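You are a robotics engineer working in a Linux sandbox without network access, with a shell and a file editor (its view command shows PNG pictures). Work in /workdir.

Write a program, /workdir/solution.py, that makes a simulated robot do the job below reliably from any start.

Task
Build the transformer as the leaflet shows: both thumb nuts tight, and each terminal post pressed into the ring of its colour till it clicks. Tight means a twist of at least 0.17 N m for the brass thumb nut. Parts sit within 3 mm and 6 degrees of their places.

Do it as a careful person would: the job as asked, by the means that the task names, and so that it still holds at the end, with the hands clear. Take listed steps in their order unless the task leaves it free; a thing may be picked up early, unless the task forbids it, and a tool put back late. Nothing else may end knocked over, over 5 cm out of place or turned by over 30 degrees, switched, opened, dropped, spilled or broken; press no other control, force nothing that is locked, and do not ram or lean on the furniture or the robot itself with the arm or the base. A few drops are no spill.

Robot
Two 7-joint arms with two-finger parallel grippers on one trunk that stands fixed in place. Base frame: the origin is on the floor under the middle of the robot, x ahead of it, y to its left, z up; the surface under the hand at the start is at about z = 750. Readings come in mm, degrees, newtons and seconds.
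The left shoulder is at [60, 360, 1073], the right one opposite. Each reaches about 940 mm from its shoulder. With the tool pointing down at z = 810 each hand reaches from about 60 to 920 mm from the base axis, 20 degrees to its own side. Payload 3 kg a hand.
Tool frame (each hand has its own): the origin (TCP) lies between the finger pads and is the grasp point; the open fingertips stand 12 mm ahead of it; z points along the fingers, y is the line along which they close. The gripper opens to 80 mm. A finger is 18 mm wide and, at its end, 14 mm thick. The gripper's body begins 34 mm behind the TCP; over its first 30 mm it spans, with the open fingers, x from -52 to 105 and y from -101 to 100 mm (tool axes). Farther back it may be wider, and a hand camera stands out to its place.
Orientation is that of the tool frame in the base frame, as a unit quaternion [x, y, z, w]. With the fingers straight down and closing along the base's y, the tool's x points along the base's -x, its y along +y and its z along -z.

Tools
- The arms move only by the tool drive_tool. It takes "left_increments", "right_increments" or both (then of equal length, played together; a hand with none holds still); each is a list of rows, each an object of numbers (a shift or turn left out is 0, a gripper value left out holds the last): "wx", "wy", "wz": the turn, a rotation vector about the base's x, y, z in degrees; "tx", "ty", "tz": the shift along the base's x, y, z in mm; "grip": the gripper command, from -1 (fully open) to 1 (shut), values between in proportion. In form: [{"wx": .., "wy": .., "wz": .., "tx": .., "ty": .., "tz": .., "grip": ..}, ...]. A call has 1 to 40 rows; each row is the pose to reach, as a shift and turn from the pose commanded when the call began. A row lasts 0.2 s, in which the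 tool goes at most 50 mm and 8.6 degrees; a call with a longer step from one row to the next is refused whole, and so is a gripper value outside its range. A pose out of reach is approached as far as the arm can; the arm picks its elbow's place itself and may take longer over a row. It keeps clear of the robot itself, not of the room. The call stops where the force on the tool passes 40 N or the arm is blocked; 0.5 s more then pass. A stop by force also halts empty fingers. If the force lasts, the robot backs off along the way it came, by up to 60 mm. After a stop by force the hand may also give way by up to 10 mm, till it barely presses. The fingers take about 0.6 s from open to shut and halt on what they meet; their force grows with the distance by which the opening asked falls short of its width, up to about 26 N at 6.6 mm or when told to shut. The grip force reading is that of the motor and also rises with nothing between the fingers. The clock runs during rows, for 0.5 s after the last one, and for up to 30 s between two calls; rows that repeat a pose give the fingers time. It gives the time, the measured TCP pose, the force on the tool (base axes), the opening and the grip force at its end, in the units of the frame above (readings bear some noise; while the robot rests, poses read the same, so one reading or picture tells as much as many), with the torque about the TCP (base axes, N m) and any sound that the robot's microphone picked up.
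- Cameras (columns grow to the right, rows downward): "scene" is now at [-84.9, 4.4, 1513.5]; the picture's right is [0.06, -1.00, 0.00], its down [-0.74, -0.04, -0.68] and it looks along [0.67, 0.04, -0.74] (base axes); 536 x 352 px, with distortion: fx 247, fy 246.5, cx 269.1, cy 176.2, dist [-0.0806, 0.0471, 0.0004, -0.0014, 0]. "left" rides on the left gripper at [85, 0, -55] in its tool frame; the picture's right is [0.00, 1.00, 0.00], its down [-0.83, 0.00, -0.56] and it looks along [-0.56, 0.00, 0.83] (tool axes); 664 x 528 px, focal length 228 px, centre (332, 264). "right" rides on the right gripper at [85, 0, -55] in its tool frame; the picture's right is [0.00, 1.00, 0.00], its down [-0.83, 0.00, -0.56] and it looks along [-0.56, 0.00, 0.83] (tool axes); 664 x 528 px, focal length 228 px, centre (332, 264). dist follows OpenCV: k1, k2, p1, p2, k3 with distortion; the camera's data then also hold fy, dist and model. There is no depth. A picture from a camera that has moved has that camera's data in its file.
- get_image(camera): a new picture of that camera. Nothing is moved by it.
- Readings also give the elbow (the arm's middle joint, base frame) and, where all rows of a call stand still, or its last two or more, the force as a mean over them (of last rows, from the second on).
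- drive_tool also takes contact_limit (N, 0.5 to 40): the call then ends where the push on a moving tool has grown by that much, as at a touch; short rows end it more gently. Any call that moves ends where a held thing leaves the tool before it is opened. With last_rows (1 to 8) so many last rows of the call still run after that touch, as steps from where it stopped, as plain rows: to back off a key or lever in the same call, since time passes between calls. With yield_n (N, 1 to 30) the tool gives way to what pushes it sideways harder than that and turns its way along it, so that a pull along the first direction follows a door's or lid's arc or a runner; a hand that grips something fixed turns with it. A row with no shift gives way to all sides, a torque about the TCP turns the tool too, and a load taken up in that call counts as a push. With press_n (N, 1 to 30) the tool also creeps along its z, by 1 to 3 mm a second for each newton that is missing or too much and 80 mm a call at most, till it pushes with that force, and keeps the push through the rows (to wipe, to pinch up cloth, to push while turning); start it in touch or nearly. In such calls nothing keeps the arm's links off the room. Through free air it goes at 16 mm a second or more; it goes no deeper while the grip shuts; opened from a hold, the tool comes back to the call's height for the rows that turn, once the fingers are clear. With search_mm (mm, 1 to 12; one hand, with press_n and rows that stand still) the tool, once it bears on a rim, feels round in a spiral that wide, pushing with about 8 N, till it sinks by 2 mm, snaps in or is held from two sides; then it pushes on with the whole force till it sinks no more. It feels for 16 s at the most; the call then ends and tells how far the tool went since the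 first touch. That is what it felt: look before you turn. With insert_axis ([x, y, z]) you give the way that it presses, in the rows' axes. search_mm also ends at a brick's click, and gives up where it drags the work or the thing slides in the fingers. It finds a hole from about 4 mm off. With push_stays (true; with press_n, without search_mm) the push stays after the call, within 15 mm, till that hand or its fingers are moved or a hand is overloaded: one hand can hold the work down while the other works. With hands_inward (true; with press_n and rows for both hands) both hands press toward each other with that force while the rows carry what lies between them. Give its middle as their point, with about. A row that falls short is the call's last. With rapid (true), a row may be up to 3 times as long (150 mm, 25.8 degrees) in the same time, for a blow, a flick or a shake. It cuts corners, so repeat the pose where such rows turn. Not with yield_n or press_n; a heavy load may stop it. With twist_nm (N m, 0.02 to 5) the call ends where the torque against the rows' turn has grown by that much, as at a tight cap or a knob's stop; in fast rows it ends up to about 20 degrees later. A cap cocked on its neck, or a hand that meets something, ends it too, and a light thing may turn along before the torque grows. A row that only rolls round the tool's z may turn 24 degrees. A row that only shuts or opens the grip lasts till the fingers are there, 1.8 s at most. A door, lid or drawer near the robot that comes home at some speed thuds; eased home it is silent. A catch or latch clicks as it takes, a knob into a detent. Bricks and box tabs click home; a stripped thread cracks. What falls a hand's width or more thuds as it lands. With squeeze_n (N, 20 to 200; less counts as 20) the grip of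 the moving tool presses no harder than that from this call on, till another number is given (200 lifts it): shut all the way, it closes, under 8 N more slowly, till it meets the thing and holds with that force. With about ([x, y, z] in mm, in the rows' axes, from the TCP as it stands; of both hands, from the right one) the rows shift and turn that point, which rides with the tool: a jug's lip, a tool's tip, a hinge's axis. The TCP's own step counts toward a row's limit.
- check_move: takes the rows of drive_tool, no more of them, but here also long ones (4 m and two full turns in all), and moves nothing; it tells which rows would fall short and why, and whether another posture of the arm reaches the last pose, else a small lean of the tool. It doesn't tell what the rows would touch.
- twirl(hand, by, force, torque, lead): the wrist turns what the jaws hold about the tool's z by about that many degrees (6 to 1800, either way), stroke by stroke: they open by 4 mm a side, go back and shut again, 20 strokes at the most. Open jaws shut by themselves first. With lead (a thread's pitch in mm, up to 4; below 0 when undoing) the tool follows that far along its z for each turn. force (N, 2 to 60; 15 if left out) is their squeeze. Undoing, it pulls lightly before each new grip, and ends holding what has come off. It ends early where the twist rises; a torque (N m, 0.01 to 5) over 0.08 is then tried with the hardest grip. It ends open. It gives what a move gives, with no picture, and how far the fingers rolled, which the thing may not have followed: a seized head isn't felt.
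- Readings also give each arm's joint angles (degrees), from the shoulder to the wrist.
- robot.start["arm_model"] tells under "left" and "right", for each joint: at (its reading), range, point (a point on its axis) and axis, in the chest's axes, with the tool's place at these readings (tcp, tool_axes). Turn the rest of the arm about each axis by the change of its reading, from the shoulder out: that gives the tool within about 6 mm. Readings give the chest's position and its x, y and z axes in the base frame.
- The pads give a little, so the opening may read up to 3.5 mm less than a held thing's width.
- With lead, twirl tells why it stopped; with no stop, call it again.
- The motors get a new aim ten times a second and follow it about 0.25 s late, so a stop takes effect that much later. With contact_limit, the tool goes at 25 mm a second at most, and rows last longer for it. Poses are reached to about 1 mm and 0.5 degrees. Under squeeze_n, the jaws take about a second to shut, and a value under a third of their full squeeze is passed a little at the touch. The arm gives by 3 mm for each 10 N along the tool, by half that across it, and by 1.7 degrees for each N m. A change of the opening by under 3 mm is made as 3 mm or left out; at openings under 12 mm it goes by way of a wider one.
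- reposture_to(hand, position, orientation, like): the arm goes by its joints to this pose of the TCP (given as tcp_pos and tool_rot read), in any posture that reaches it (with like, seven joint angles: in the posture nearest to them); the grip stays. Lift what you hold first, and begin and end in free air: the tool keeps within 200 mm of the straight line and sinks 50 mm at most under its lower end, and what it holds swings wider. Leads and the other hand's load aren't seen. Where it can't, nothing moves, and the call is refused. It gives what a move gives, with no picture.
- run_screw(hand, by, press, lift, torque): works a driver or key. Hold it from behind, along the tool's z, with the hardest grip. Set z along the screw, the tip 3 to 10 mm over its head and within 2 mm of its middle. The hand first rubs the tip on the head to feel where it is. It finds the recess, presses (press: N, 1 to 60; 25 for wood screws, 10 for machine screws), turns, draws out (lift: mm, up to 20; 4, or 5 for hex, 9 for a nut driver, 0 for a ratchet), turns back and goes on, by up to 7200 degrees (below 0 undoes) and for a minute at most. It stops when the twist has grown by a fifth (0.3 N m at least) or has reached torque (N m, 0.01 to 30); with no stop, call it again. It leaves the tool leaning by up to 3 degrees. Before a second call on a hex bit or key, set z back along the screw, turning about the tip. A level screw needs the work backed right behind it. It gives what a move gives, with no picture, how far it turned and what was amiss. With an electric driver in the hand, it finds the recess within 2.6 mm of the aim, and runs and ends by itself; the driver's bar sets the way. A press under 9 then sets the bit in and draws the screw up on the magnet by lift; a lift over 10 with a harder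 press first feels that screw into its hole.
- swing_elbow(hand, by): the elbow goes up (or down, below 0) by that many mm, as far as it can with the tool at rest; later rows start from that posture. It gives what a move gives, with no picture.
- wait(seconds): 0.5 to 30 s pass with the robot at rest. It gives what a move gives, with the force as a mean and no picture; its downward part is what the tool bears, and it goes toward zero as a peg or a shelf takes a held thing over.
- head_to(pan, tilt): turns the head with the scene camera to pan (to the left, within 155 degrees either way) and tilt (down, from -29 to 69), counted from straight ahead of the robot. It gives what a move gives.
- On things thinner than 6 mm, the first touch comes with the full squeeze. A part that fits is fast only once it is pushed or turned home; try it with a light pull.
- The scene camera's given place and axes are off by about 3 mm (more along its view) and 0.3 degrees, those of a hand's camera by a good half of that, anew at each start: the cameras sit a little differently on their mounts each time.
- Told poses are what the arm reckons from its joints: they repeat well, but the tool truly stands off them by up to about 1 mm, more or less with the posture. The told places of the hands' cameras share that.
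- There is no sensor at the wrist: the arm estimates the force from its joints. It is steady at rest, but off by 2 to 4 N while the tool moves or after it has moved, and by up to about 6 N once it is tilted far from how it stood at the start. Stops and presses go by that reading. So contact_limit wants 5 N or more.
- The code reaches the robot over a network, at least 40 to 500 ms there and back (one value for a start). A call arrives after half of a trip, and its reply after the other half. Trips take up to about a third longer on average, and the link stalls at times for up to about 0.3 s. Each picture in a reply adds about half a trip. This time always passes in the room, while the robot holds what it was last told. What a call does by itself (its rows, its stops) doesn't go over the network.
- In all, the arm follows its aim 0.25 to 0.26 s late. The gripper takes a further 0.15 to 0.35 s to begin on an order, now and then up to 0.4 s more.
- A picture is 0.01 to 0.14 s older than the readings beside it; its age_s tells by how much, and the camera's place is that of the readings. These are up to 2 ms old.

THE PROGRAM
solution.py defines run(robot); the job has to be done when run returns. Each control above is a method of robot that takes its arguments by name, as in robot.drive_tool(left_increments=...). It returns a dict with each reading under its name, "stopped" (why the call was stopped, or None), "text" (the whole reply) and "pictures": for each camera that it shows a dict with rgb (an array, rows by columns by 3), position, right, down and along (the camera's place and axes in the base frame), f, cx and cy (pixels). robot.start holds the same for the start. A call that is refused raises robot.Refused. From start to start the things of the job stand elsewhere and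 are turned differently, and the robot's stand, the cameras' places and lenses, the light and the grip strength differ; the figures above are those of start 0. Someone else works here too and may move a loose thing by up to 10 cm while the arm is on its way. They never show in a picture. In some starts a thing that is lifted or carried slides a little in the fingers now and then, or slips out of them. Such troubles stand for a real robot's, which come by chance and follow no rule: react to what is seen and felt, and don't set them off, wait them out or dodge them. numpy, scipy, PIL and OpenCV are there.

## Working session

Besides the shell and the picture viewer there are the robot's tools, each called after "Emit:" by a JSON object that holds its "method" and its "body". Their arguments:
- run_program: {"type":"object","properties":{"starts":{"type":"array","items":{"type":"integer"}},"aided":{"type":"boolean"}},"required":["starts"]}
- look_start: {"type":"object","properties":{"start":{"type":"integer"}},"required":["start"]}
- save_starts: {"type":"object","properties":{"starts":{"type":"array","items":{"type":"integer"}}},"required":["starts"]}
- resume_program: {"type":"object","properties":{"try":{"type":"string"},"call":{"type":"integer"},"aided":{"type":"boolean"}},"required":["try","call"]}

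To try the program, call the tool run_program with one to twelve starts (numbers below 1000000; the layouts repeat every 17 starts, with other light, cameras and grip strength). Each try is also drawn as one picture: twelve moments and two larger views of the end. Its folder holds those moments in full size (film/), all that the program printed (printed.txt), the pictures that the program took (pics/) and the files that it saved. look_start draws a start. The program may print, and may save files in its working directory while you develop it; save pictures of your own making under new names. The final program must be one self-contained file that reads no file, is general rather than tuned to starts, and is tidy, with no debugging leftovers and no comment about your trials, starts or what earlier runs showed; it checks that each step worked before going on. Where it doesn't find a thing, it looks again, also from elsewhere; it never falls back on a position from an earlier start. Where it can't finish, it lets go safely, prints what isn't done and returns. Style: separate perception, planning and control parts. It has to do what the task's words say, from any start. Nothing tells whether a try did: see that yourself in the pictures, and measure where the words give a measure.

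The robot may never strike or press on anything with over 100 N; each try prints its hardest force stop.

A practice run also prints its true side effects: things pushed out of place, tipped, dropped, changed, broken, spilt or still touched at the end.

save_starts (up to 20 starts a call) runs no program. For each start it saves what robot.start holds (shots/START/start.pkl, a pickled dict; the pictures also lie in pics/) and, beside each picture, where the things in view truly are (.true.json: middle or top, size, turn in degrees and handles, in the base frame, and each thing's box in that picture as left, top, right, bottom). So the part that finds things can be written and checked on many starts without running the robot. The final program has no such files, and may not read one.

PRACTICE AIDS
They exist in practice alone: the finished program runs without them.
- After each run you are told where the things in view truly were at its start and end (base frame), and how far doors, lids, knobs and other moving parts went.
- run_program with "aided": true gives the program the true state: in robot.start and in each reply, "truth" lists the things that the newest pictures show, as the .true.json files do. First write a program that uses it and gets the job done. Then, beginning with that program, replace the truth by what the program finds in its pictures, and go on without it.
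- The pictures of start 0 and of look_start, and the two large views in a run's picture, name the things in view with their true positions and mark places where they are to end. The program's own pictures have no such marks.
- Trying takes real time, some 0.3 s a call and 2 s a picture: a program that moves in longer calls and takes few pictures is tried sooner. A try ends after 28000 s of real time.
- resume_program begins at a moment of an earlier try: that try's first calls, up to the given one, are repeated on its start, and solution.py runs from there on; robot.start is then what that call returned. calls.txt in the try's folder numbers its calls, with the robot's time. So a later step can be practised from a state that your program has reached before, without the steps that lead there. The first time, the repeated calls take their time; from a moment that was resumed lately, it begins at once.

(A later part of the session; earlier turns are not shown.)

```bash
cd /workdir; cat src/f_find.py src/fz_world.py
```

```text
def area_grid(area, step, height):
    """An area is (x from, x to, y from, y to)."""
    return level_grid(np.arange(*area[:2], step), np.arange(*area[2:], step), height)


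def area_round(point, reach):
    return point[0] - reach, point[0] + reach, point[1] - reach, point[1] + reach


def cover(view, things):
    """An image that is 1 where the view shows neither the hand nor any of these things."""
    hidden = np.zeros(view.free.shape, np.uint8)
    for thing in things:
        thing.kind.shape.draw(hidden, thing.frame, view)
    return view.free * (cv2.dilate(hidden, np.ones((5, 5), np.uint8)) == 0)


def likeness(kind, frame, view, usable):
    """How much more of the kind's colours lies in its silhouette than round it (1 at
    best), and the share of the silhouette that could be looked at."""
    pixels = view.project(apply(frame, kind.shape.corners))
    band = int(np.clip(4 * view.focal / norm(frame[:3, 3] - view.eye), 3, 10))
    low = np.floor(np.clip(pixels.min(axis=0), -300, 900)).astype(int) - band - 2
    size = np.ceil(np.clip(pixels.max(axis=0), -300, 900)).astype(int) + band + 2 - low
    inside = np.zeros(size[::-1], np.uint8)
    kind.shape.draw(inside, frame, view, low)
    around = cv2.dilate(inside, np.ones((2 * band + 1,) * 2, np.uint8)) - cv2.dilate(inside, np.ones((3, 3), np.uint8))

    def crop(image):
        return cv2.warpAffine(image, np.c_[np.eye(2), -low], tuple(map(int, size)), flags=cv2.INTER_NEAREST)

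    usable = crop(usable)
    colour = crop(view.coloured(kind.colours + (kind.accent[0] if kind.accent else ()))) * usable
    fill, spill = ((colour * part).sum() / max((usable * part).sum(), 1) for part in (inside, around))
    return float(fill - spill), float((usable * inside).sum() / max(inside.sum(), 1))


def shows_collar(plain, collared, view):
    """Whether a nut that lies flat has its collar up, given its fits with either face up."""
    rings = np.array([apply(plain.base, circle(0, 0, 14, radius).points) for radius in np.arange(5.5, 10.6, 0.5)])
    brightness = view.sample(view.project(rings)).mean(axis=2)
    contrast = np.sort(np.ptp(brightness, axis=0))[-12:].mean() / brightness.mean()
    return collared.quality - plain.quality + contrast / 2 > 0.07


def ring_shares(frame, view):
    """For each socket of a board, how much the ring round it shows of each post's colour."""
    def share(x, colour):
        ring = circle(x, 0, BOARD_THICKNESS, 6) + circle(x, 0, BOARD_THICKNESS, 8)
        return view.sample(view.project(apply(frame, ring.points)), view.coloured(POSTS[colour].colours)).mean()

    return np.array([[share(x, colour) for colour in POST_COLOURS] for x in SOCKET_X])


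TILT_DOUBT = 0.06


class Sight:
    """Some views, less what known things hide in them."""

    def __init__(self, views, known=()):
        self.views, self.known = views, list(known)
        self.usable = [cover(view, self.known) for view in views]
        self.weights = [usable * view.nearness ** 6 for view, usable in zip(views, self.usable)]

    def from_above(self, area, step, colours, heights):
        """How much each spot of an area has these colours at all of these heights."""
        shares = []
        for height in heights:
            grid = area_grid(area, step, height)
            total = sum(view.rectified(np.dstack([weight * view.coloured(colours), weight]), grid)
                        for view, weight in zip(self.views, self.weights))
            shares.append(np.where(total[..., 1] > 0, total[..., 0] / np.maximum(total[..., 1], 1e-20), 0.3))
        return np.min(shares, axis=0).astype(np.float32)

    def showing(self, thing):
        """The two nearest views that show most of a thing's place, with what is usable of them."""
        nearest = sorted(zip(self.views, self.usable), key=lambda pair: norm(pair[0].eye - thing.middle))
        return list(itertools.islice((pair for pair in nearest if likeness(thing.kind, thing.frame, *pair)[1] > 0.45), 2))

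    def check(self, thing):
        """The thing as fitted to the nearest views, with a quality from 0 to 1. A level one stays level."""
        kind, chosen = thing.kind, self.showing(thing)
        if not chosen:
            return Thing(kind, thing.frame, thing.rest)
        others = [(other.kind.shape, other.frame) for other in self.known if norm(other.middle - thing.middle) < 250]
        prior = (4, 4, 6, 10, 10, 6) if thing.tilted else (4, 4, 0.6, 0.01, 0.01, 6)
        frame, support = refine(kind.shape, thing.frame, [view for view, _ in chosen], prior, others, thing.base, (5, 3, 2, 1.5))
        colour = np.mean([likeness(kind, frame, *pair)[0] for pair in chosen])
        seen = Thing(kind, frame, thing.rest)
        lowest = seen.base[2, 3]
        if thing.tilted:
            seen.frame = raised(frame, max(TABLE - lowest, 0))
        else:
            seen = seen.at(raised(seen.base, thing.base[2, 3] - lowest))
        seen.quality = float(np.sqrt(max(colour, 0) * support)) - TILT_DOUBT * thing.tilted * (1 + max(TABLE - lowest, 0) / 4)
        return seen

    def lean(self, thing):
        """The best fit of a thing near a level sighting of it, with one side up on something."""
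        kind, eye = thing.kind, min((view.eye for view in self.views), key=lambda eye: norm(eye - thing.middle))
        length, width, _ = np.ptp(apply(thing.rest.pose, kind.shape.corners), axis=0)
        fits = []
        for (axis, span), lift in itertools.product((("x", width), ("y", length)), (-16, -7, 7, 16)):
            start = thing.at(thing.base @ pose(rotation=turn(axis, np.clip(np.degrees(lift / span), -25, 25))))
            ray = eye - start.middle
            start.frame = shifted(start.frame, ray / ray[2] * (thing.base[2, 3] - start.base[2, 3]))
            fits.append(self.check(start))
        seen = self.check(max(fits, key=lambda fit: fit.quality))
        return seen if seen.middle[2] > TABLE + thing.rest.top / 2 + 2 else thing

    def search(self, kind, rest, level, area, step, count):
        """The places in an area that are most like the kind, lying on this level."""
        grid = area_grid(area, step, level)
        heights = level + rest.top * np.array((0.1, 0.95) if rest.level else (0.5,) if kind.accent else (0.15, 0.85))
        body = self.from_above(area, step, kind.colours, heights)
        accent = kind.accent and self.from_above(area, step, kind.accent[0], heights[-1:])
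        yaws = np.arange(0, rest.period, min(12.0, 150 * step / kind.shape.radius))
        scores = []
        for yaw in yaws:
            frame = flat(0, 0, 0, yaw) @ rest.pose
            kernels = template(kind, frame, step)
            scores.append(cv2.filter2D(body, -1, kernels[0], borderType=cv2.BORDER_REPLICATE))
            if kind.accent:
                scores[-1] += 0.25 * cv2.filter2D(accent, -1, kernels[1])
        best, chosen = np.max(scores, axis=0), np.argmax(scores, axis=0)
        sightings, swings = [], range(0, 360, 30 if kind is NUT and not rest.level else 360)
        while len(sightings) < count and best.max() > 0.3:
            peak = np.unravel_index(best.argmax(), best.shape)
            fits = (self.check(Thing(kind, flat(*grid[peak], yaws[chosen[peak]] + swing) @ rest.pose, rest)) for swing in swings)
            sightings.append(max(fits, key=lambda fit: fit.quality))
            best[norm(grid - grid[peak], axis=2) < 0.7 * kind.shape.radius + 3] = 0
        return sightings


def template(kind, frame, step):
    """Filters that answer to the kind's footprint, and to its accent, seen from above."""
    half, fine = int((kind.shape.radius + 8) / step), 3

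    def footprint(corners, grown=0.0):
        image = np.zeros(((2 * half + 1) * fine,) * 2, np.uint8)
        fill_hull(image, (apply(frame, corners)[:, :2] / step + half + 0.5) * fine - 0.5, 1)
        image = cv2.distanceTransform(1 - image, cv2.DIST_L2, 3) <= grown * fine / step
        return cv2.resize(image.astype(np.float32), (2 * half + 1,) * 2, interpolation=cv2.INTER_AREA)

    body = footprint(kind.shape.prisms[0].corners)
    accent = footprint(kind.accent[1]) if kind.accent else 0 * body
    around = (footprint(kind.shape.prisms[0].corners, 6) - body) * (1 - accent)
    return body / body.sum() - around / around.sum(), accent / max(accent.sum(), 1)


def overlap(one, other):
    """Whether two sightings claim the same spot."""
    def holds(outer, inner):
        local = apply(inverse(outer.frame), inner.middle)
        return np.all(abs(local - outer.kind.shape.middle)[:2] < np.ptp(outer.kind.shape.corners, axis=0)[:2] / 2 + 2)
    return norm((one.middle - other.middle)[:2]) < 12 or any(
        a.rest.level and holds(a, b) for a, b in ((one, other), (other, one)))


SURVEY_AREA = (300.0, 1040.0, -700.0, 560.0)
BENCH_AREA, MAP_STEP, FOREIGN_GAP = (280.0, 1160.0, -900.0, 640.0), 4.0, 72.0
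WOODS, SMALL_TOP = ("wood", "pale", "shade"), 6400.0
CLUTTER_HEIGHT, LEAFLET_HEIGHT, LEAFLET_LEAN = 36.0, 270.0, 0.62


class BenchMap:
    """Where the bench is bare, and what stands on it besides the kit. A spot is bare if any view
    shows wood there, unless the nearest show the top of a small thing over it. Whatever reaches
    far back from bare wood is taken for a leaflet, which leans away from the robot."""

    def __init__(self, views, things):
        self.grid = area_grid(BENCH_AREA, MAP_STEP, TABLE)
        wood = np.max([view.rectified(cv2.blur(view.coloured(WOODS), (3, 3)) * view.free * (view.nearness > 0.17), self.grid)
                       for view in views], axis=0) > 0.9
        tops, _ = ndimage.label(Sight(views, things).from_above(BENCH_AREA, MAP_STEP, WOODS, [TABLE]) < 0.25)
        wood &= np.bincount(tops.ravel())[tops] * MAP_STEP ** 2 > SMALL_TOP
        wood = ndimage.binary_opening(wood, np.ones((3, 3)))
        for thing in things:
            under = np.zeros(wood.shape, np.uint8)
            fill_hull(under, self._cells(apply(thing.frame, thing.kind.shape.corners)), 1)
            wood |= ndimage.binary_dilation(under, iterations=4)
        pieces, _ = ndimage.label(wood)
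        self.bare = ~ndimage.binary_opening(pieces != np.argmax(np.bincount(pieces[wood])), np.ones((4, 4)))
        self.room = ndimage.distance_transform_edt(self.bare) * MAP_STEP
        self.points = self._standing()

    def foreign(self):
        """Where other things stand close together over a stretch wider than any part."""
        crowded = ndimage.distance_transform_edt(self.room < FOREIGN_GAP / 2) * MAP_STEP > FOREIGN_GAP / 2
        return ndimage.binary_opening(crowded, np.ones((int(FOREIGN_GAP / MAP_STEP),) * 2))

    def _cells(self, points):
        return (np.asarray(points)[..., :2] - self.grid[0, 0, :2]) / MAP_STEP

    def _at(self, image, points):
        return ndimage.map_coordinates(image, self._cells(points).reshape(-1, 2).T[::-1], order=0)

    def room_at(self, points):
        return self._at(self.room, points)

    def share_among_others(self, thing):
        """How much of a thing lies on or between the things that are no part of the kit."""
        return self._at(self.foreign, surfaces([thing])).mean()

    def _standing(self):
        """Points on all that stands on the bench."""
        columns = np.arange(self.bare.shape[1])
        front = np.maximum.accumulate(np.where(self.bare, columns, -1), axis=1)
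        back = np.minimum.accumulate(np.where(self.bare, columns, columns[-1])[:, ::-1], axis=1)[:, ::-1]
        taken = ndimage.binary_opening(~self.bare & (front >= 0), np.ones((4, 4)))
        leaning = taken & ((back - front) * MAP_STEP > 120) & (np.cumsum(self.bare, axis=1) * MAP_STEP > 200)
        leaning = ndimage.binary_opening(leaning, np.ones((8, 8)))
        height = np.where(leaning, np.minimum((columns - front) * MAP_STEP / LEAFLET_LEAN, LEAFLET_HEIGHT), CLUTTER_HEIGHT) * taken
        lowest = ndimage.minimum_filter(height, 5)
        points = [self.grid[row, column] + (0, 0, z)
                  for row, column in 2 * np.argwhere(taken[::2, ::2])
                  for z in np.arange(height[row, column], lowest[row, column] - 1, -14)]
        return np.reshape(points, (-1, 3))


class World:
    """What is known of the bench and of the things on it."""

    def __init__(self):
        self.things = [Thing(kind) for kind in KIT]
        self.core, self.board = self.of_kind(CORE)[0], self.of_kind(BOARD)[0]
        self.fixtures, self.mishaps = [], []
        self.bench = self.first_map = None

    def of_kind(self, kind):
        return [thing for thing in self.things if thing.kind is kind]

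    def missing(self):
        return [thing for thing in self.things if thing.frame is None]

    def known(self, but=None):
        return [thing for thing in self.things if thing.frame is not None and thing is not but]

    def built(self, but=None):
        return [thing for thing in self.known(but) if thing is self.core or thing.seat is not None]

    def loose(self):
        return [thing for thing in self.things if thing.frame is not None and thing.seat is None and thing is not self.core]

    def obstacles(self, ignored=()):
        points = surfaces([thing for thing in self.known() + self.fixtures if thing not in ignored])
        points = np.vstack([points, self.bench.points]) if self.bench else points
        return points[points[:, 2] > TABLE + 1]

    def wariness(self, side, tool):
        """A cost for poses like those at which this arm has run into trouble."""
        return sum(25 * np.exp(-norm(np.divide(distance(tool, other), (60, 25))) ** 2)
                   for arm, other in self.mishaps if arm == side)

    def support(self, seat):
        return (self.board if seat.on_board else self.core).frame

    def move_core(self, frame):
        """Stand the core at a frame, its x to the robot's right, and take along what sits on it."""
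        self.core.frame = flat(*frame[:2, 3], TABLE, wrap(heading(frame[:, 0]) + 90, 180) - 90)
        for thing in self.built(but=self.core):
            thing.frame = self.core.frame @ thing.seat

    def slide(self, thing, base):
        """Note where a thing was slid to; one that is built in has taken the core along."""
        thing.frame = base @ thing.rest.pose
        if thing.seat is not None:
            self.move_core(thing.frame @ inverse(thing.seat))

    def build_in(self, thing, seat, yaw):
        thing.frame = self.support(seat) @ flat(seat.x, 0, seat.height, yaw)
        thing.seat, seat.part = inverse(self.core.frame) @ thing.frame, thing

    def trust(self, seen):
        """The quality of a sighting, less where other things stand or one like it has proved false."""
        spots = [spot for thing in self.of_kind(seen.kind) for spot in thing.false_spots]
        doubt = 0.1 * sum(norm((spot - seen.middle)[:2]) < 20 for spot in spots)
        return seen.quality - doubt - (self.first_map.share_among_others(seen) if self.first_map else 0)

    def find(self, missing, known, views, area, step, least):
        """Give the missing things the best places that the views offer, large things first. Till
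        the bench is mapped nothing has been handled, and so each is taken to lie in its usual way."""
        for low, high, coarseness in ((140, np.inf, 2), (60, 140, 1.6), (25, 60, 1.3), (0, 25, 1)):
            wanted = [thing for thing in missing if low <= thing.kind.shape.radius < high]
            if not wanted:
                continue
            sight, sightings = Sight(views, known), []
            for kind in dict.fromkeys(thing.kind for thing in wanted):
                count = 4 + sum(thing.kind is kind for thing in wanted)
                ways = list(itertools.product(kind.rests, kind.levels))[:None if self.first_map else 1]
                found = [seen for way in ways for seen in sight.search(kind, *way, area, step * coarseness, count)]
                best = sorted(found, key=self.trust)[-2:]
                if self.first_map and kind.large and best and self.trust(best[-1]) < 0.8:
                    found += [sight.lean(seen) for seen in best]
                sightings += found
            for seen in sorted(sightings, key=self.trust, reverse=True):
                thing = next((thing for thing in wanted if thing.kind is seen.kind and thing.frame is None), None)
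                rivals = [other for other in known if other.kind is seen.kind or not seen.tilted]
                if thing and self.trust(seen) > least and not any(overlap(seen, other) for other in rivals):
                    thing.frame, thing.rest, thing.quality = seen.frame, seen.rest, seen.quality
                    known = known + [thing]

    def survey(self, views):
        """Find all that is missing, and map the rest of the bench."""
        self.find(self.missing(), self.known(), views, SURVEY_AREA, 2.0, 0.45)
        if self.board in self.loose() and self.board.base[2, 3] > TABLE + 1 and not self.fixtures:
            self.fixtures.append(Thing(BLOCK, raised(self.board.base, -BLOCK_HEIGHT), BLOCK.rests[0]))
        if self.core.frame is not None:
            self.move_core(self.core.frame)
        self.bench = BenchMap(views, self.known())
        self.first_map = self.first_map or self.bench

    def review(self, views, point):
        """Check the loose things round a point, and look there for those that are missing."""
        racks = [thing for thing in self.loose() if thing.kind is RACK]
        for thing in self.loose():
            if thing not in racks and norm((thing.middle - point)[:2]) < 100 + thing.kind.shape.radius:
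                sight = Sight(views, self.known(thing))
                if sight.showing(thing):
                    seen = sight.check(thing)
                    if seen.quality > 0.45:
                        thing.frame = seen.frame
                    else:
                        thing.lose(thing.middle)
        self.find(self.missing(), self.known(), views, area_round(point, 250), 2.0, 0.55)
        for fixture in self.fixtures + racks:
            self.follow(fixture, views[-1], 120)

    def find_perched(self, thing, views):
        """Look round the place where a thing was lost, for it to lie on other things."""
        kind, point = thing.kind, thing.lost_at
        sight = Sight(views, [other for other in self.known() if other.kind.colours[0] in kind.colours])
        tops = {2 * round(apply(other.frame, prism.corners)[:, 2].max() / 2) for other in self.known() + self.fixtures
                for prism in other.kind.shape.prisms[:2] if norm((other.middle - point)[:2]) < 220}
        sightings = [seen for level in tops | {TABLE + 3} for rest in kind.rests
                     for seen in sight.search(kind, rest, level, area_round(point, 170), 2.0 + kind.shape.radius / 50, 1)]
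        if kind.large:
            sightings += [sight.lean(seen) for seen in sorted(sightings, key=self.trust)[-3:]]
        seen = max(sightings, key=self.trust, default=None)
        if seen and self.trust(seen) > (0.5 if kind.large else 0.35):
            thing.frame, thing.rest, thing.quality = seen.frame, seen.rest, seen.quality

    def follow(self, thing, view, reach):
        """Find a loose thing again within reach of its last place. Returns whether it is there."""
        seen, known = Thing(thing.kind), self.known(thing)
        self.find([seen], known, [view], area_round(thing.middle, reach), 1.5, 0.55)
        sight = Sight([view], [] if thing.perched else known)
        seen = max(sight.check(thing), seen, key=lambda seen: seen.quality + 0.05 * (seen.rest is thing.rest))
        if self.trust(seen) <= (0.55 if not thing.perched else 0.45 if thing.kind.large else 0.3):
            return False
        if thing.kind is NUT and seen.rest.level:
            faces = [sight.check(Thing(NUT, seen.base @ rest.pose, rest)) for rest in NUT.rests[:2]]
            seen = faces[int(shows_collar(*faces, view))]
        turned = heading((inverse(thing.base) @ seen.base)[:, 0])
        alike = inverse(seen.rest.pose) @ flat(0, 0, 0, wrap(turned, seen.rest.period) - turned) @ seen.rest.pose
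        thing.frame, thing.rest, thing.quality, thing.lost_at = seen.frame @ alike, seen.rest, seen.quality, None
        thing.face_down = thing.kind is BOARD and np.sum(ring_shares(thing.frame, view).max(axis=0) > 0.5) < 3
        return True

    def follow_core(self, view, hiding=()):
        """Fit the core anew with what sits on its rods, or by the board alone once that is on.
        Returns whether it is still about where it was."""
        edges, steady = NO_EDGES, [thing for thing in self.built() if thing.kind in (CORE, YOKE, SLEEVE)]
        for thing in steady if self.board.seat is None else [self.board]:
            others = [(other.kind.shape, other.frame) for other in self.built(but=thing)] + list(hiding)
            edges += thing.kind.shape.visible(thing.frame, view, others).moved(inverse(self.core.frame) @ thing.frame)
        frame, self.core.quality = fit_level(edges, self.core.frame, view)
        if self.core.quality > 0.45:
            self.move_core(frame)
        return self.core.quality > 0.45

    def find_core(self, view):
        """Find the core again, with all that sits on it. Returns whether the view shows it."""
        thing, last = self.core if self.board.seat is None else self.board, self.core.frame
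        sightings = Sight([view]).search(thing.kind, thing.rest, thing.frame[2, 3], area_round(thing.middle, 250), 3.0, 4)
        fits = []
        for frame in [last] + [seen.frame for seen in sightings]:
            self.move_core(frame)
            if self.follow_core(view) and self.follow_core(view):
                fits.append((self.core.quality, self.core.frame))
        self.move_core(max(fits, key=lambda fit: fit[0], default=(0, last))[1])
        return bool(fits)

    def height_seen(self, seat, view):
        """How far above its seat the view shows a part that was put on; None if it is not there."""
        self.follow_core(view)
        others = [(other.kind.shape, other.frame) for other in self.built(but=seat.part)]
        fits = [refine(seat.kind.shape, raised(seat.part.frame, height), [view], (0.3, 0.3, 2, 0.2, 0.2, 1), others)
                for height in np.arange(0, seat.entry - seat.height + 2, 3)]
        frame, seat.part.quality = max(fits, key=lambda fit: fit[1] + 0.1 * (fit is fits[0]))
        return frame[2, 3] - seat.part.frame[2, 3] if seat.part.quality > 0.55 else None

    def ring_colours(self, view):
        """The colour of each ring on the board, from its left end on."""
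        shares = ring_shares(self.board.frame, view)
        rings, colours = linear_sum_assignment(shares, maximize=True)
        return [POST_COLOURS[index] for index in colours] if np.sort(shares[rings, colours])[1] > 0.5 else None


def fit_held(kind, hold, view, sink, swing):
    """The best fit near `hold` of a thing in the jaws, which may have sunk (mm) and
    swung (degrees) by about so much, and the quality (0 to 1) of that sighting."""
    pivot = flat(*view.tool[:3, 3], heading(view.tool[:, 1]) - 90)
    frame, support = refine(kind.shape, view.tool @ hold, [view], (0.3, 0.3, sink, 0.2, swing, 0.3), pivot=pivot)
    return inverse(view.tool) @ frame, float(np.sqrt(max(likeness(kind, frame, view, view.free)[0], 0.3) * support))


def swung_hold(kind, hold, view, sink, swings):
    fits = (fit_held(kind, pose(rotation=turn("y", swing)) @ hold, view, sink, 4) for swing in swings)
    return max(fits, key=lambda fit: fit[1])


def hold_seen(kind, hold, view):
    """How a thing lies in the jaws, where it may have slid from `hold`, and the quality of that sighting."""
    best = fit_held(kind, hold, view, 2, 0.02)
    for sunk in (3, 6, 9):
        lower = fit_held(kind, shifted(hold, -sunk * view.tool[2, :3]), view, 2, 0.02)
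        best = lower if lower[1] > best[1] + 0.04 else best
    swung = swung_hold(kind, best[0], view, 2, (0, -6, 6, -12, 12))
    return swung if swung[1] > best[1] + 0.08 else best
```

```bash
cd /workdir; cat src/g_body.py src/h_plan.py | head -c 29500
```

```text
# ----------------------------------------------------------------------------
# Planning: what the arm reaches and what the hand clears
# ----------------------------------------------------------------------------

UPPER_ARM, FOREARM, FOREARM_KINK, WRIST_OFFSET, HAND_LENGTH = 326.6, 392.8, 12.1, 88.0, 207.2
FULL_OPENING, PAD_MIDDLE, FINGERTIP, PALM = 80.0, 3.5, 12.0, 34.0


def square_to(vector, axis):
    vector = vector - axis * (vector @ axis)
    return vector / max(norm(vector), 1e-9)


class Posture:
    """How an arm (side 1: left, -1: right) stands, elbow up, with its tool at a pose."""

    def __init__(self, side, tool):
        self.shoulder = shoulder = np.array([60.0, side * 360.0, 1073.0])
        axis = tool[:3, 2]
        self.wrist = flange = tool[:3, 3] - HAND_LENGTH * axis
        for _ in range(4):
            self.stretch = norm(self.wrist - shoulder)
            along = (self.wrist - shoulder) / self.stretch
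            cosine = (self.stretch ** 2 + FOREARM ** 2 - UPPER_ARM ** 2) / (2 * self.stretch * FOREARM)
            rise = np.arccos(min(cosine, 1.0)) + np.radians(FOREARM_KINK)
            back = square_to(UP, along) * np.sin(rise) - along * np.cos(rise)
            offset = square_to(back, axis)
            self.wrist = flange + WRIST_OFFSET * offset
        self.bend = angle_between(back, -axis)
        self.crossing = -side * flange[1]
        self.roll = wrap(side * heading(offset @ tool[:3, :3]) + 45) - 45
        self.yaw = 180 + heading(flange - shoulder) + side * self.roll

    def swivel(self, elbow):
        """By how many degrees an elbow has swung aside from straight up."""
        along = (self.wrist - self.shoulder) / norm(self.wrist - self.shoulder)
        return angle_between(square_to(elbow - self.shoulder, along), square_to(UP, along))

    @property
    def strain(self):
        """0 well within the arm's range, rising toward its limits and infinite beyond."""
        rooms = np.array([(714 - self.stretch) / 35, (self.stretch - 280) / 50, self.bend / 37,
                          (118 - self.roll) / 20, (self.roll + 205) / 60, (300 - self.crossing) / 150])
        return np.inf if rooms.min() < 0 else float(25 * np.sum(np.maximum(1 - rooms, 0) ** 2))


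def solid(xs, ys, zs, margin, pitch=0.0):
    """A box in tool axes, as its frame, its half sizes and the room that it wants."""
    corners = box_corners(xs, ys, zs)
    return pose(corners.mean(axis=0), turn("y", pitch)), np.ptp(corners, axis=0) / 2, margin


@functools.lru_cache(None)
def hand_solids(opening):
    """Six boxes for the body, camera and wrist, then three for each finger."""
    solids = [solid((-20, 20), (-95, 95), (-44, -PALM), 2.5), solid((-22, 22), (-102, 102), (-112, -42), 4),
              solid((-52, -20), (-19, 19), (-85, -44), 3), solid((79, 106), (-14, 14), (-80, -54), 4, -34),
              solid((26, 89), (-12, 12), (-92, -80), 1, -23), solid((-48, 48), (-48, 48), (-270, -112), 12)]
    for side in (-1, 1):
        for near, far, zs in ((0, 14, (-6, FINGERTIP)), (2, 21, (-20, -6)), (4, 28, (-PALM, -20))):
            solids.append(solid((-9, 9), (side * (opening / 2 + near), side * (opening / 2 + far)), zs, 1.2))
    frames, halves, margins = map(np.array, zip(*solids))
    corners = np.array([apply(frame, half * box_corners(*[(-1, 1)] * 3)) for frame, half in zip(frames, halves)])
    return frames, halves, margins, corners


def clearances(tool, opening, wrist, points):
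    """The spare room (mm) between the hand and these points, and between it and the bench."""
    frames, halves, margins, corners = hand_solids(round(opening))
    lowest = apply(tool, corners)[..., 2].min(axis=1) - TABLE
    bench = min(lowest[:6].min() - 2, lowest[6:].min() + 2, wrist[2] - TABLE - 85)
    local = apply(inverse(tool), points)
    local = local[np.all(abs(local - (25, 0, -125)) < (120, 135, 170), axis=1)]
    outside = np.maximum(abs((local - frames[:, None, :3, 3]) @ frames[:, :3, :3]) - halves[:, None], 0)
    hand = np.min(np.sqrt(np.min(np.sum(outside ** 2, axis=2), axis=1, initial=900)) - margins)
    return min(hand, np.sqrt(np.min(np.sum((points - wrist) ** 2, axis=1), initial=1e6)) - 85), bench


def gap_to(shape, frame, points):
    """How near these points come to the box round a shape; below 0, how deep they lie in it."""
    local = apply(inverse(frame), points)
    beyond = np.maximum(shape.corners.min(axis=0) - local, local - shape.corners.max(axis=0))
    return float(np.min(norm(np.maximum(beyond, 0), axis=1) + np.minimum(beyond.max(axis=1), 0), initial=1e3))


def curtain(thing):
    """Points from the rim of an overhanging thing down to the bench, which keep a hand from under it."""
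    rim = apply(thing.frame, thing.kind.shape.prisms[0].rims.points[::3])
    return np.vstack([rim - drop * UP for drop in np.arange(16, rim[:, 2].max() - TABLE, 16)])


def surfaces(things):
    return np.vstack([np.zeros((0, 3))] + [apply(thing.frame, thing.kind.shape.surface) for thing in things]
                     + [curtain(thing) for thing in things if thing.kind in (YOKE, BOARD) and thing.seat is not None])


def near(points, centre, radius):
    return points[np.sum((points[:, :2] - centre[:2]) ** 2, axis=1) < radius ** 2]


def pose_cost(side, tool, opening, points):
    """How awkward a pose is for an arm; infinite if it is out of reach or hits something."""
    posture = Posture(side, tool)
    strain = posture.strain
    if strain == np.inf:
        return np.inf
    room, bench = clearances(tool, opening, posture.wrist, points)
    return np.inf if min(room, bench) < 0 else strain + 0.6 * max(6 - room, 0) ** 2


def sweep(side, start, end):
    """Poses from start to end, turning the way round that the wrist allows."""
    ends = []
    for tool in (start, end):
        yaw, roll, lean = Rotation.from_matrix(tool[:3, :3] @ turn("x", 180)).as_euler("ZXY", degrees=True)
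        expected = Posture(side, tool).yaw
        ends.append(np.r_[tool[:3, 3], expected + wrap(yaw - expected), lean, roll])
    change = ends[1] - ends[0]
    count = int(max(norm(change[:2]) / 20, norm(change[3:]) / 4)) + 1
    return [pose(step[:3], hand_down(*step[3:])) for step in np.linspace(*ends, count + 1)[1:]]


def bare_detour(start, end, radius, points):
    """A spot to go by, so that a carried thing is over other things as little as may be."""
    spots = level_grid(np.arange(380.0, 800, 30), np.arange(-420.0, 421, 30), 0)[..., :2].reshape(-1, 2)
    spots = np.vstack([(start + end) / 2, spots])
    tree, costs = KDTree(points[:, :2]), 0
    for fixed in (start, end):
        way = spots[:, None] + np.linspace(0, 1, 24)[:, None] * (fixed - spots)[:, None]
        costs += norm(fixed - spots, axis=1) * (1 + 6 * np.mean(tree.query(way)[0] < radius + 12, axis=1))
    return spots[np.argmin(costs)]


def routes(side, start, end, opening, points, load=None):
    """Ways that lead up from start, across and to above end, clear of the points; the best first.
    A load, (shape, hold), is carried low, and over the bare bench where there is a choice."""
    def in_reach(tool):
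        posture = Posture(side, tool)
        return posture.stretch < 716 and posture.crossing < 300

    def at(tool, height):
        return raised(tool, height - tool[2, 3])

    def floor(tool):
        close = near(points, tool[:3, 3], 330)
        for height in np.arange(TABLE + 45, TABLE + 350, 15):
            lifted = at(tool, height)
            room, bench = clearances(lifted, opening, Posture(side, lifted).wrist, close)
            if load:
                room = min(room, gap_to(load[0], lifted @ load[1], close))
                bench = min(bench, apply(lifted @ load[1], load[0].corners)[:, 2].min() - TABLE)
            if room > 10 and bench > 30:
                return height
        return np.inf

    def upright(tool):
        return pose(tool[:3, 3], hand_down(180))

    near_by = pose((480, side * 200, start[2, 3]), hand_down(180))
    detours = [[], [near_by], [upright(start)], [upright(end)], [upright(start), near_by, upright(end)]]
    if load:
        halfway = sweep(side, start, end)
        spot = bare_detour(start[:2, 3], end[:2, 3], min(load[0].radius, 40), points)
        detours.insert(0, [pose((*spot, start[2, 3]), halfway[len(halfway) // 2][:3, :3])])
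    for detour in detours:
        stops = [start] + detour + [end]
        tools = [start] + [tool for one, other in zip(stops, stops[1:]) for tool in sweep(side, one, other)]
        heights = ndimage.maximum_filter1d([floor(tool) for tool in tools], 3)
        heights = np.minimum(np.maximum.accumulate(heights), np.maximum.accumulate(heights[::-1])[::-1])
        heights[[0, -1]] = np.maximum(heights[[0, -1]], (start[2, 3], end[2, 3]))
        steps = np.arange(len(tools))
        heights = np.max(heights - (30 if load else 12) * abs(steps - steps[:, None]), axis=1)
        if heights.max() < np.inf and all(in_reach(at(*stop)) for stop in zip(tools[1:], heights[1:])):
            way = [at(*stop) for stop in zip(tools, heights)]
            yield way[:-1:2] + way[-1:]
# ----------------------------------------------------------------------------
# Planning: the leaflet's steps, and how to get each part to its seat
# ----------------------------------------------------------------------------

PAD_HEIGHTS = {COPPER_COIL: 21.0, TAPED_COIL: 15.0, YOKE: 10.5, SLEEVE: 11.5, NUT: 11.5}
POST_LEAN, POST_DEPTH = 50.0, 5.0
BALANCED, TOUCH_GAP, SLIDE_LENGTHS = 20.0, 4.0, range(0, 241, 15)


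class Grip:
    """A way to take a thing as it lies. The hand's yaw is counted from the thing's own, and
    along is how far off its middle it is taken. A skew or roll of the hand is one that the
    thing follows as the jaws shut. Gap is the room on either side of it in the open jaws. Tool
    and laying are the tool's poses over the thing's base, to take it and to set it down."""

    def __init__(self, kind, rest, yaw, lean=0.0, skew=0.0, roll=0.0, along=0.0, gap=7.0):
        corners = apply(rest.pose, kind.shape.corners)
        jaws = direction(yaw + 90)
        across = corners @ jaws
        self.yaw, self.lean, self.skew, self.roll, self.along, self.gap = yaw, lean, skew, roll, along, gap
        self.width = float(np.ptp(across))
        square, rotation = hand_down(yaw, lean), hand_down(yaw + skew, lean, roll)
        between_pads = np.clip(corners, (-25, -25, 0), (25, 25, rest.top))
        self.opening = min(2 * gap + np.ptp(between_pads @ rotation[:, 1]), FULL_OPENING)
        lowest = 1.5 + abs(rotation[2]) @ (9, (self.opening / 2 + 14), FINGERTIP - PAD_MIDDLE)
        height = max(lowest, PAD_HEIGHTS.get(kind, 0) * rest.upright)
        pads = jaws * (across.max() + across.min()) / 2 + along * direction(yaw % 180) + height * UP
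        self.tool = pose(pads - PAD_MIDDLE * rotation[:, 2], rotation)
        self.laying = pose(pads - PAD_MIDDLE * square[:, 2], square)
        self.hold = inverse(self.laying) @ rest.pose
        self.bite = rest.top - height + abs(rotation[2]) @ (9, -self.width / 2, FINGERTIP - PAD_MIDDLE)
        self.cost = (abs(lean) * (0.5 if lean > 0 else 0.25) + 0.6 * abs(skew) + 2 * abs(roll) + 0.7 * (7 - gap) ** 2
                     + (0.5 if kind.large else 4) * min(abs(along), BALANCED))

    def on(self, thing):
        return thing.base @ self.tool

    def slides(self, base, bearing):
        """The ways to slide a long thing at a bearing from its length, as lists of (tool, base)."""
        for swing in (0, -15, 15, -35, 35):
            spots = [base @ flat(*(self.along, 0, 0) + np.sign(self.along) * length * direction(bearing), swing * min(length / 75, 1))
                     for length in SLIDE_LENGTHS]
            yield 0.2 * abs(swing), [(spot @ flat(-self.along, 0, 0, 0) @ self.tool,
                                      spot @ flat(0, 0, 0, self.skew) @ flat(-self.along, 0, 0, 0)) for spot in spots]


class Touch:
    """A way to slide a long thing where there is no room for the jaws: the shut fingertips bear
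    on its top and draw it along, and its far end trails behind them."""

    def __init__(self, rest, yaw, lean, along):
        rotation = hand_down(yaw, lean)
        self.along, self.opening, self.cost = along, 0.0, 45 + 0.25 * abs(lean) - 0.3 * abs(along)
        tip = (9 * np.sign(lean) * (abs(lean) > 10), 0, FINGERTIP)
        self.tool = pose((along, 0, rest.top + TOUCH_GAP) - rotation @ tip, rotation)

    def on(self, thing):
        base = thing.base
        top = near(surfaces([thing]), apply(base, (self.along, 0, 0)), 18)[:, 2].max()
        return raised(base @ self.tool, top - base[2, 3] - thing.rest.top)

    def slides(self, base, bearing):
        way, trail = np.sign(self.along) * direction(bearing), []
        if abs(bearing) < 90 and way @ self.tool[:3, 2] < 0.06:
            for length in SLIDE_LENGTHS:
                lag = 2 * np.degrees(np.arctan(np.tan(np.radians(bearing / 2)) * np.exp(-length / (abs(self.along) + 80))))
                trail.append((base @ shifted(self.tool, length * way),
                              base @ flat(*(self.along, 0, 0) + length * way, bearing - lag) @ flat(-self.along, 0, 0, 0)))
            yield 0, trail


@functools.lru_cache(None)
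def fitting_grips(kind, rest):
    """The grips from which a thing can go straight to its seat."""
    if kind in POSTS.values():
        return [] if rest.level else [Grip(kind, rest, 180, -POST_LEAN)]
    if not rest.upright:
        return []
    yaws = range(0, 360, {1: 15, 90: 90}.get(rest.period, 180))
    return [Grip(kind, rest, yaw, along=along, gap=gap) for yaw in yaws for gap in (7, 4, 2)
            for along in ((0, -10, 10) if kind in (YOKE, BOARD) else (0,))]


@functools.lru_cache(None)
def moving_grips(kind, rest):
    """All grips by which a thing can be lifted or dragged."""
    if kind in (YOKE, BOARD):
        yaws, skews, alongs = (0, 180), (0, -10, 10), (0, -BALANCED, BALANCED, -60, 60, -78, 78)
    else:
        yaws, skews = (range(0, 360, 15), (0,)) if rest.period == 1 else (range(0, 360, 90), (0, -15, 15, -28, 28))
        alongs = (0, -4, 4)
    ways = itertools.product(yaws, (0, -15, 15, -22, -30, 28, -42, -50), skews, (0, -6, 6, -12, 12), alongs, (7, 3))
    grips = [grip for grip in (Grip(kind, rest, *way) for way in ways) if grip.bite > 4]
    if kind in POSTS.values() and not rest.level:
        for grip in grips:
            grip.cost += 40 * (grip.yaw % 180 != 0)
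    return grips


@functools.lru_cache(None)
def touches(rest):
    return [Touch(rest, *way) for way in itertools.product(range(0, 360, 20), (0, -10, -20, 15, -32, -45), (-79, 79, -60, 60, -35, 35))]


def misturned(kind, frame):
    """By how many degrees a thing would have to be tipped before a fitting grip can take it."""
    tilt = angle_between(frame[:3, 2], UP)
    return abs(tilt - 90) if kind in POSTS.values() else tilt if kind is NUT else min(tilt, 180 - tilt)


@functools.lru_cache(None)
def tipping_grips(kind, rest):
    """The grips that take a thing with the hand leant one way, to set it down with the hand
    leant the other way, so that it comes to lie on its next side."""
    grips = []
    for yaw, leans in itertools.product(range(0, 360, 15 if rest.period == 1 else 90), ((-50, 28), (28, -50))):
        grip = Grip(kind, rest, yaw, leans[0])
        tool = pose(rotation=hand_down(yaw, leans[1]))
        corners = apply(tool @ grip.hold, kind.shape.corners)
        if grip.bite > 4 and misturned(kind, tool @ grip.hold) < misturned(kind, rest.pose) - 60:
            lowest = min(corners[:, 2].min(), apply(tool, hand_solids(round(grip.opening))[3])[..., 2].min() - 2.5)
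            grip.laying = shifted(tool, -np.r_[corners.mean(axis=0)[:2], lowest])
            grips.append(grip)
    return grips


class Seat:
    """Where a part belongs, in the axes of the core (for a post: of the board), and the
    height at which it meets the limb, rod or hole that guides it there."""

    def __init__(self, kind, x, height, entry):
        self.kind, self.x, self.height, self.entry = kind, x, height, entry
        self.on_limb, self.on_board = entry == LIMB_TOP, kind in POSTS.values()
        self.part = self.side = None
        self.firm = self.snug = self.tight = False

    def __str__(self):
        if self.on_board or not self.x:
            return f"the {self.kind.name}"
        return f"the {'left' if self.x < 0 else 'right'} {self.kind.name} at {self.height:.0f} mm"

    @property
    def filled(self):
        return self.part is not None and self.part.seat is not None

    @property
    def lookout(self):
        """How far above its entry and aside the part is held, so that the camera sees past it."""
        return (65, 0) if self.on_board else (35, 55) if self.on_limb else (40, 105) if self.kind.large else (25, 0)

    def lowest(self, hold):
        """How far down the hand takes the part before it lets go."""
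        if self.on_board:
            return self.entry - POST_DEPTH
        return max(self.height, LIMB_TOP + 3.5 - PALM - hold[2, 3]) if self.on_limb else self.height

    def tool(self, support, hold, yaw, height):
        return support @ flat(self.x, 0, height, yaw) @ inverse(hold)

    def yaws(self, hold):
        """The turns of the part at which the hand may put it on."""
        if self.on_limb:
            return [yaw for yaw in range(0, 360, 90) if self.tool(np.eye(4), hold, yaw, 0)[0, 0] * self.x > 0.9 * LIMB_X]
        return {YOKE: (0, 180), BOARD: (0,)}.get(self.kind, range(0, 360, 15))

    def pressing(self, support, yaw, above):
        """The pose at which the fingertips are this far above the part when it is home."""
        return support @ pose((self.x, 0, self.height + self.kind.height + FINGERTIP + above), hand_down(yaw))


def leaflet_seats():
    """Steps 2 to 9 of the leaflet, in their order."""
    seats, height = [], 28.0
    for kind, xs, entry in ([(kind, (-LIMB_X, LIMB_X), LIMB_TOP) for kind in (SPACER, COPPER_COIL, SPACER, TAPED_COIL)]
                            + [(YOKE, (0,), ROD_TOP), (SLEEVE, (-ROD_X, ROD_X), ROD_TOP),
                               (BOARD, (0,), ROD_TOP), (NUT, (-ROD_X, ROD_X), ROD_TOP)]):
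        seats += [Seat(kind, x, height, entry) for x in xs]
        height = LIMB_TOP if kind is TAPED_COIL else height + kind.height
    return seats


class Plan:
    """One arm takes a thing by a grip, and then does one of three things: puts it on its
    seat, sets it down at `spot`, or drags it through the poses `trail`."""

    def __init__(self, cost, side, thing, grip, spot=None, trail=None):
        self.cost, self.side, self.thing, self.grip = cost, side, thing, grip
        self.spot, self.trail = spot, trail

    @property
    def stops(self):
        return self.trail or [(self.grip.on(self.thing), self.thing.base)]

    def swept(self):
        """Points of the hand and of the thing, wherever the plan has them on the bench."""
        hand = hand_solids(round(self.grip.opening))[3].reshape(-1, 3)
        return [points for tool, base in self.stops for points in (apply(tool, hand), surfaces([self.thing.at(base)]))]

    def room(self, points):
        """How much room these points leave to the hand and to the thing."""
        return min(min(clearances(tool, self.grip.opening, Posture(self.side, tool).wrist, points)[0],
                       gap_to(self.thing.kind.shape, base @ self.thing.rest.pose, points) - 5) for tool, base in self.stops)


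def cheapest(plans):
    return min((plan for plan in plans if plan and plan.cost < np.inf), key=lambda plan: plan.cost, default=None)


class Planner:
    """Plans for one thing and one seat, with all else standing where it is."""

    def __init__(self, world, thing, seat, ignored=()):
        self.world, self.thing, self.seat = world, thing, seat
        self.points = world.obstacles([thing, *ignored])
        self.seatings = {}

    def picks(self, thing, grips, limit=np.inf):
        """The plans to pick a thing up that work, best first."""
        plans, points = [], np.vstack([near(self.points, thing.middle, 400), surfaces([thing])])
        for grip in sorted(grips, key=lambda grip: grip.cost):
            if len(plans) >= limit and grip.cost > sorted(plan.cost for plan in plans)[limit - 1]:
                break
            tool = grip.on(thing)
            for side in (1, -1):
                cost = pose_cost(side, tool, grip.opening, points)
                if cost < np.inf and Posture(side, raised(tool, 80)).stretch < 716:
                    plans.append(Plan(cost + grip.cost + self.world.wariness(side, tool), side, thing, grip))
        return sorted(plans, key=lambda plan: plan.cost)

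    def seating(self, side, hold, width):
        """The cost of the best way for this arm to seat the part so held, and its turn."""
        seat, support = self.seat, self.world.support(self.seat)
        points = near(self.points, support[:3, 3], 400)

        def cost(yaw):
            tool = seat.tool(support, hold, yaw, seat.lowest(hold))
            if Posture(side, raised(tool, 90)).stretch > 716:
                return np.inf
            ease = abs(Posture(side, tool).roll + 20) / 6 if seat.kind in (SLEEVE, NUT) else 0
            return pose_cost(side, tool, width + 7, points[:0] if seat.on_limb else points) + ease + self.world.wariness(side, tool)

        return min(((cost(yaw), yaw) for yaw in seat.yaws(hold)), default=(np.inf, None))

    def pressing(self):
        """The arm and the yaw of its hand that suit best to press the part home."""
        seat, support = self.seat, self.world.support(self.seat)

        def cost(way):
            tool = seat.pressing(support, way[1], seat.entry - seat.height + 35)
            return min(Posture(way[0], tool).strain, 200) + self.world.wariness(way[0], tool) + 10 * (way[0] != seat.side)

        return min(itertools.product((1, -1), [180 * (seat.x < 0)] if seat.on_limb else [0, 180]), key=cost)

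    def direct(self, thing):
        plans = self.picks(thing, fitting_grips(thing.kind, thing.rest))
        for plan in plans:
            key = plan.side, plan.grip.yaw * (thing.rest.period > 1), plan.grip.along
            if key not in self.seatings:
                self.seatings[key] = self.seating(plan.side, plan.grip.hold, plan.grip.width)
            plan.cost += self.seatings[key][0]
        return cheapest(plans)

    def spots(self, side, grip, avoid=()):
        """(cost, base) of free spots where this arm can set the thing down, roomiest first."""
        thing, bench = self.thing, self.world.bench
        grid = level_grid(np.arange(390.0, 640, 25), np.arange(-425.0, 426, 25), TABLE).reshape(-1, 3)
        standing = np.vstack([self.points[::3]] + list(avoid))
        room = np.minimum(KDTree(standing[:, :2]).query(grid[:, :2])[0], bench.room_at(grid))
        room -= thing.kind.shape.radius * (0.6 if thing.kind in (YOKE, BOARD) else 1)
        costs = (0.5 * np.maximum(75 - room, 0) + 0.02 * norm(grid - thing.middle, axis=1)
                 + 0.04 * norm(grid - self.world.core.middle, axis=1))
        taken = []
        for index in np.argsort(costs):
            if room[index] < 15 or any(norm(grid[index] - other) < 55 for other in taken):
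                continue
            taken.append(grid[index])
            points = near(standing, grid[index], 400), near(self.points, grid[index], 400)
            for yaw in range(0, 360, 15):
                base = flat(*grid[index], yaw)
                if gap_to(thing.kind.shape, base @ thing.rest.pose, points[0]) > 12:
                    cost = pose_cost(side, base @ grip.laying, grip.opening, points[1])
                    if cost < np.inf:
                        yield costs[index] + cost, base
            yield None

    def free_spot(self, side, grip):
        """The nearest good spot to put the thing out of the hand; else where it was taken from."""
        spots = filter(None, itertools.islice(self.spots(side, grip), 120))
        return min(spots, key=lambda spot: spot[0], default=(0, self.thing.base))[1]

    def onward(self, thing):
        """The best next pick of a thing: the one for its seat, or one that tips it over."""
        if misturned(thing.kind, thing.rest.pose) < 45:
            return self.direct(thing)
        return cheapest(self.picks(thing, tipping_grips(thing.kind, thing.rest), 1))

    def transfer(self, grips, rate, avoid=()):
        """Set the thing down at a free spot. rate(thing) gives the cost of what is then left to do."""
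        thing = self.thing
        for pick in self.picks(thing, grips, 3)[:3]:
            best, tried = None, 0
            for spot in self.spots(pick.side, pick.grip, avoid):
                if spot is None:
                    tried += 1
                    if tried >= 25 or tried >= 3 and best:
                        break
                elif not best or pick.cost + spot[0] + 40 < best.cost:
                    cost = pick.cost + spot[0] + 40 + rate(thing.at(spot[1]))
                    best = cheapest([best, Plan(cost, pick.side, thing, pick.grip, spot=spot[1])])
            if best:
                return best
        return None

    def lifting_grips(self, off_middle=BALANCED):
        return [grip for grip in moving_grips(self.thing.kind, self.thing.rest) if abs(grip.along) <= off_middle]

    def trails(self, thing, bearings):
        """The plans that slide a long thing by one of its ends, in a line at one of these
        bearings from its length, as far as each can go."""
        points, lying = near(self.points, thing.middle, 600), inverse(thing.base) @ thing.frame
        least_gap = min(5.0, gap_to(thing.kind.shape, thing.frame, points) - 0.5)

        def works(pick, tool, base):
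            return (gap_to(thing.kind.shape, base @ lying, points) >= least_gap
                    and pose_cost(pick.side, tool, pick.grip.opening, points) < np.inf)

        choices = [moving_grips(thing.kind, thing.rest)] + [touches(thing.rest)] * int(thing.base[2, 3] < TABLE + 6)
        for grips, end in itertools.product(choices, (1, -1)):
            picks = self.picks(thing, [grip for grip in grips if grip.along * end > BALANCED], 4)
            for pick, bearing in itertools.product({pick.side: pick for pick in picks[::-1]}.values(), bearings):
                for cost, trail in pick.grip.slides(thing.base, bearing):
                    trail = list(itertools.takewhile(lambda stop: works(pick, *stop), trail))
                    yield Plan(pick.cost + cost + 0.1 * abs(wrap(bearing, 180)) + 60, pick.side, thing, pick.grip, trail=trail)

    def drag(self, thing):
        """Slide a long thing till its middle can be got at."""
        balanced = [grip for grip in moving_grips(thing.kind, thing.rest)
                    if abs(grip.along) <= BALANCED and grip.gap > 5 and grip.cost < 24 and not grip.skew]
        best = None
        for plan in sorted(self.trails(thing, range(-60, 61, 15)), key=lambda plan: plan.cost):
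            for count in range(len(plan.trail), 2, -3):
                if best and plan.cost + count > best.cost:
                    continue
                after = cheapest(self.picks(thing.at(plan.trail[count - 1][1]), balanced, 1))
                if not after:
                    break
                best = cheapest([best, Plan(plan.cost + count + after.cost, plan.side, thing, plan.grip, trail=plan.trail[:count])])
        return best

    def shove(self):
        """Push a long thing by one end, so that it can then be dragged by the other."""
        thing, openings = self.thing, []
        grips = [grip for grip in moving_grips(thing.kind, thing.rest) if grip.gap > 5 and not grip.skew]
        for plan in self.trails(thing, range(120, 241, 20)):
            if len(plan.trail) > 1:
                other_end = [grip for grip in grips if grip.along * np.sign(plan.grip.along) < -70]
                after = cheapest(self.picks(thing.at(plan.trail[-1][1]), other_end, 1))
                if after:
                    openings.append((plan.cost + after.cost, plan))
        plans = (plan for _, plan in sorted(openings, key=lambda opening: opening[0])[:5])
        return next((plan for plan in plans if self.drag(thing.at(plan.trail[-1][1]))), None)

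    def best(self):
        def onward_cost(moved):
            return getattr(self.onward(moved), "cost", np.inf)

        thing, plan = self.thing, None
        if misturned(thing.kind, thing.rest.pose) >= 45:
            plan = self.transfer(tipping_grips(thing.kind, thing.rest), lambda moved: 0)
        elif not thing.perched:
            plan = self.direct(thing)
        if not plan or plan.spot is None and plan.cost > 45:
            plan = cheapest([plan, self.transfer(self.lifting_grips(), onward_cost)])
        if not plan and thing.kind in (YOKE, BOARD):
            plan = self.drag(thing) or self.shove()
        if not plan and thing.kind is BOARD:
            plan = self.transfer(self.lifting_grips(60), onward_cost)
        return plan


def make_room(world, thing, seat, movable):
    """The plan that sets aside one of the movable things that keep this thing from its seat."""
    wish = Planner(world, thing, seat, movable).best()
    if not wish:
        return None
    rooms = {other: wish.room(surfaces([other])) for other in movable}
    planners = (Planner(world, other, seat) for other in sorted(movable, key=rooms.get) if rooms[other] < 18)
    return next(filter(None, (planner.transfer(planner.lifting_grips(), lam
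```

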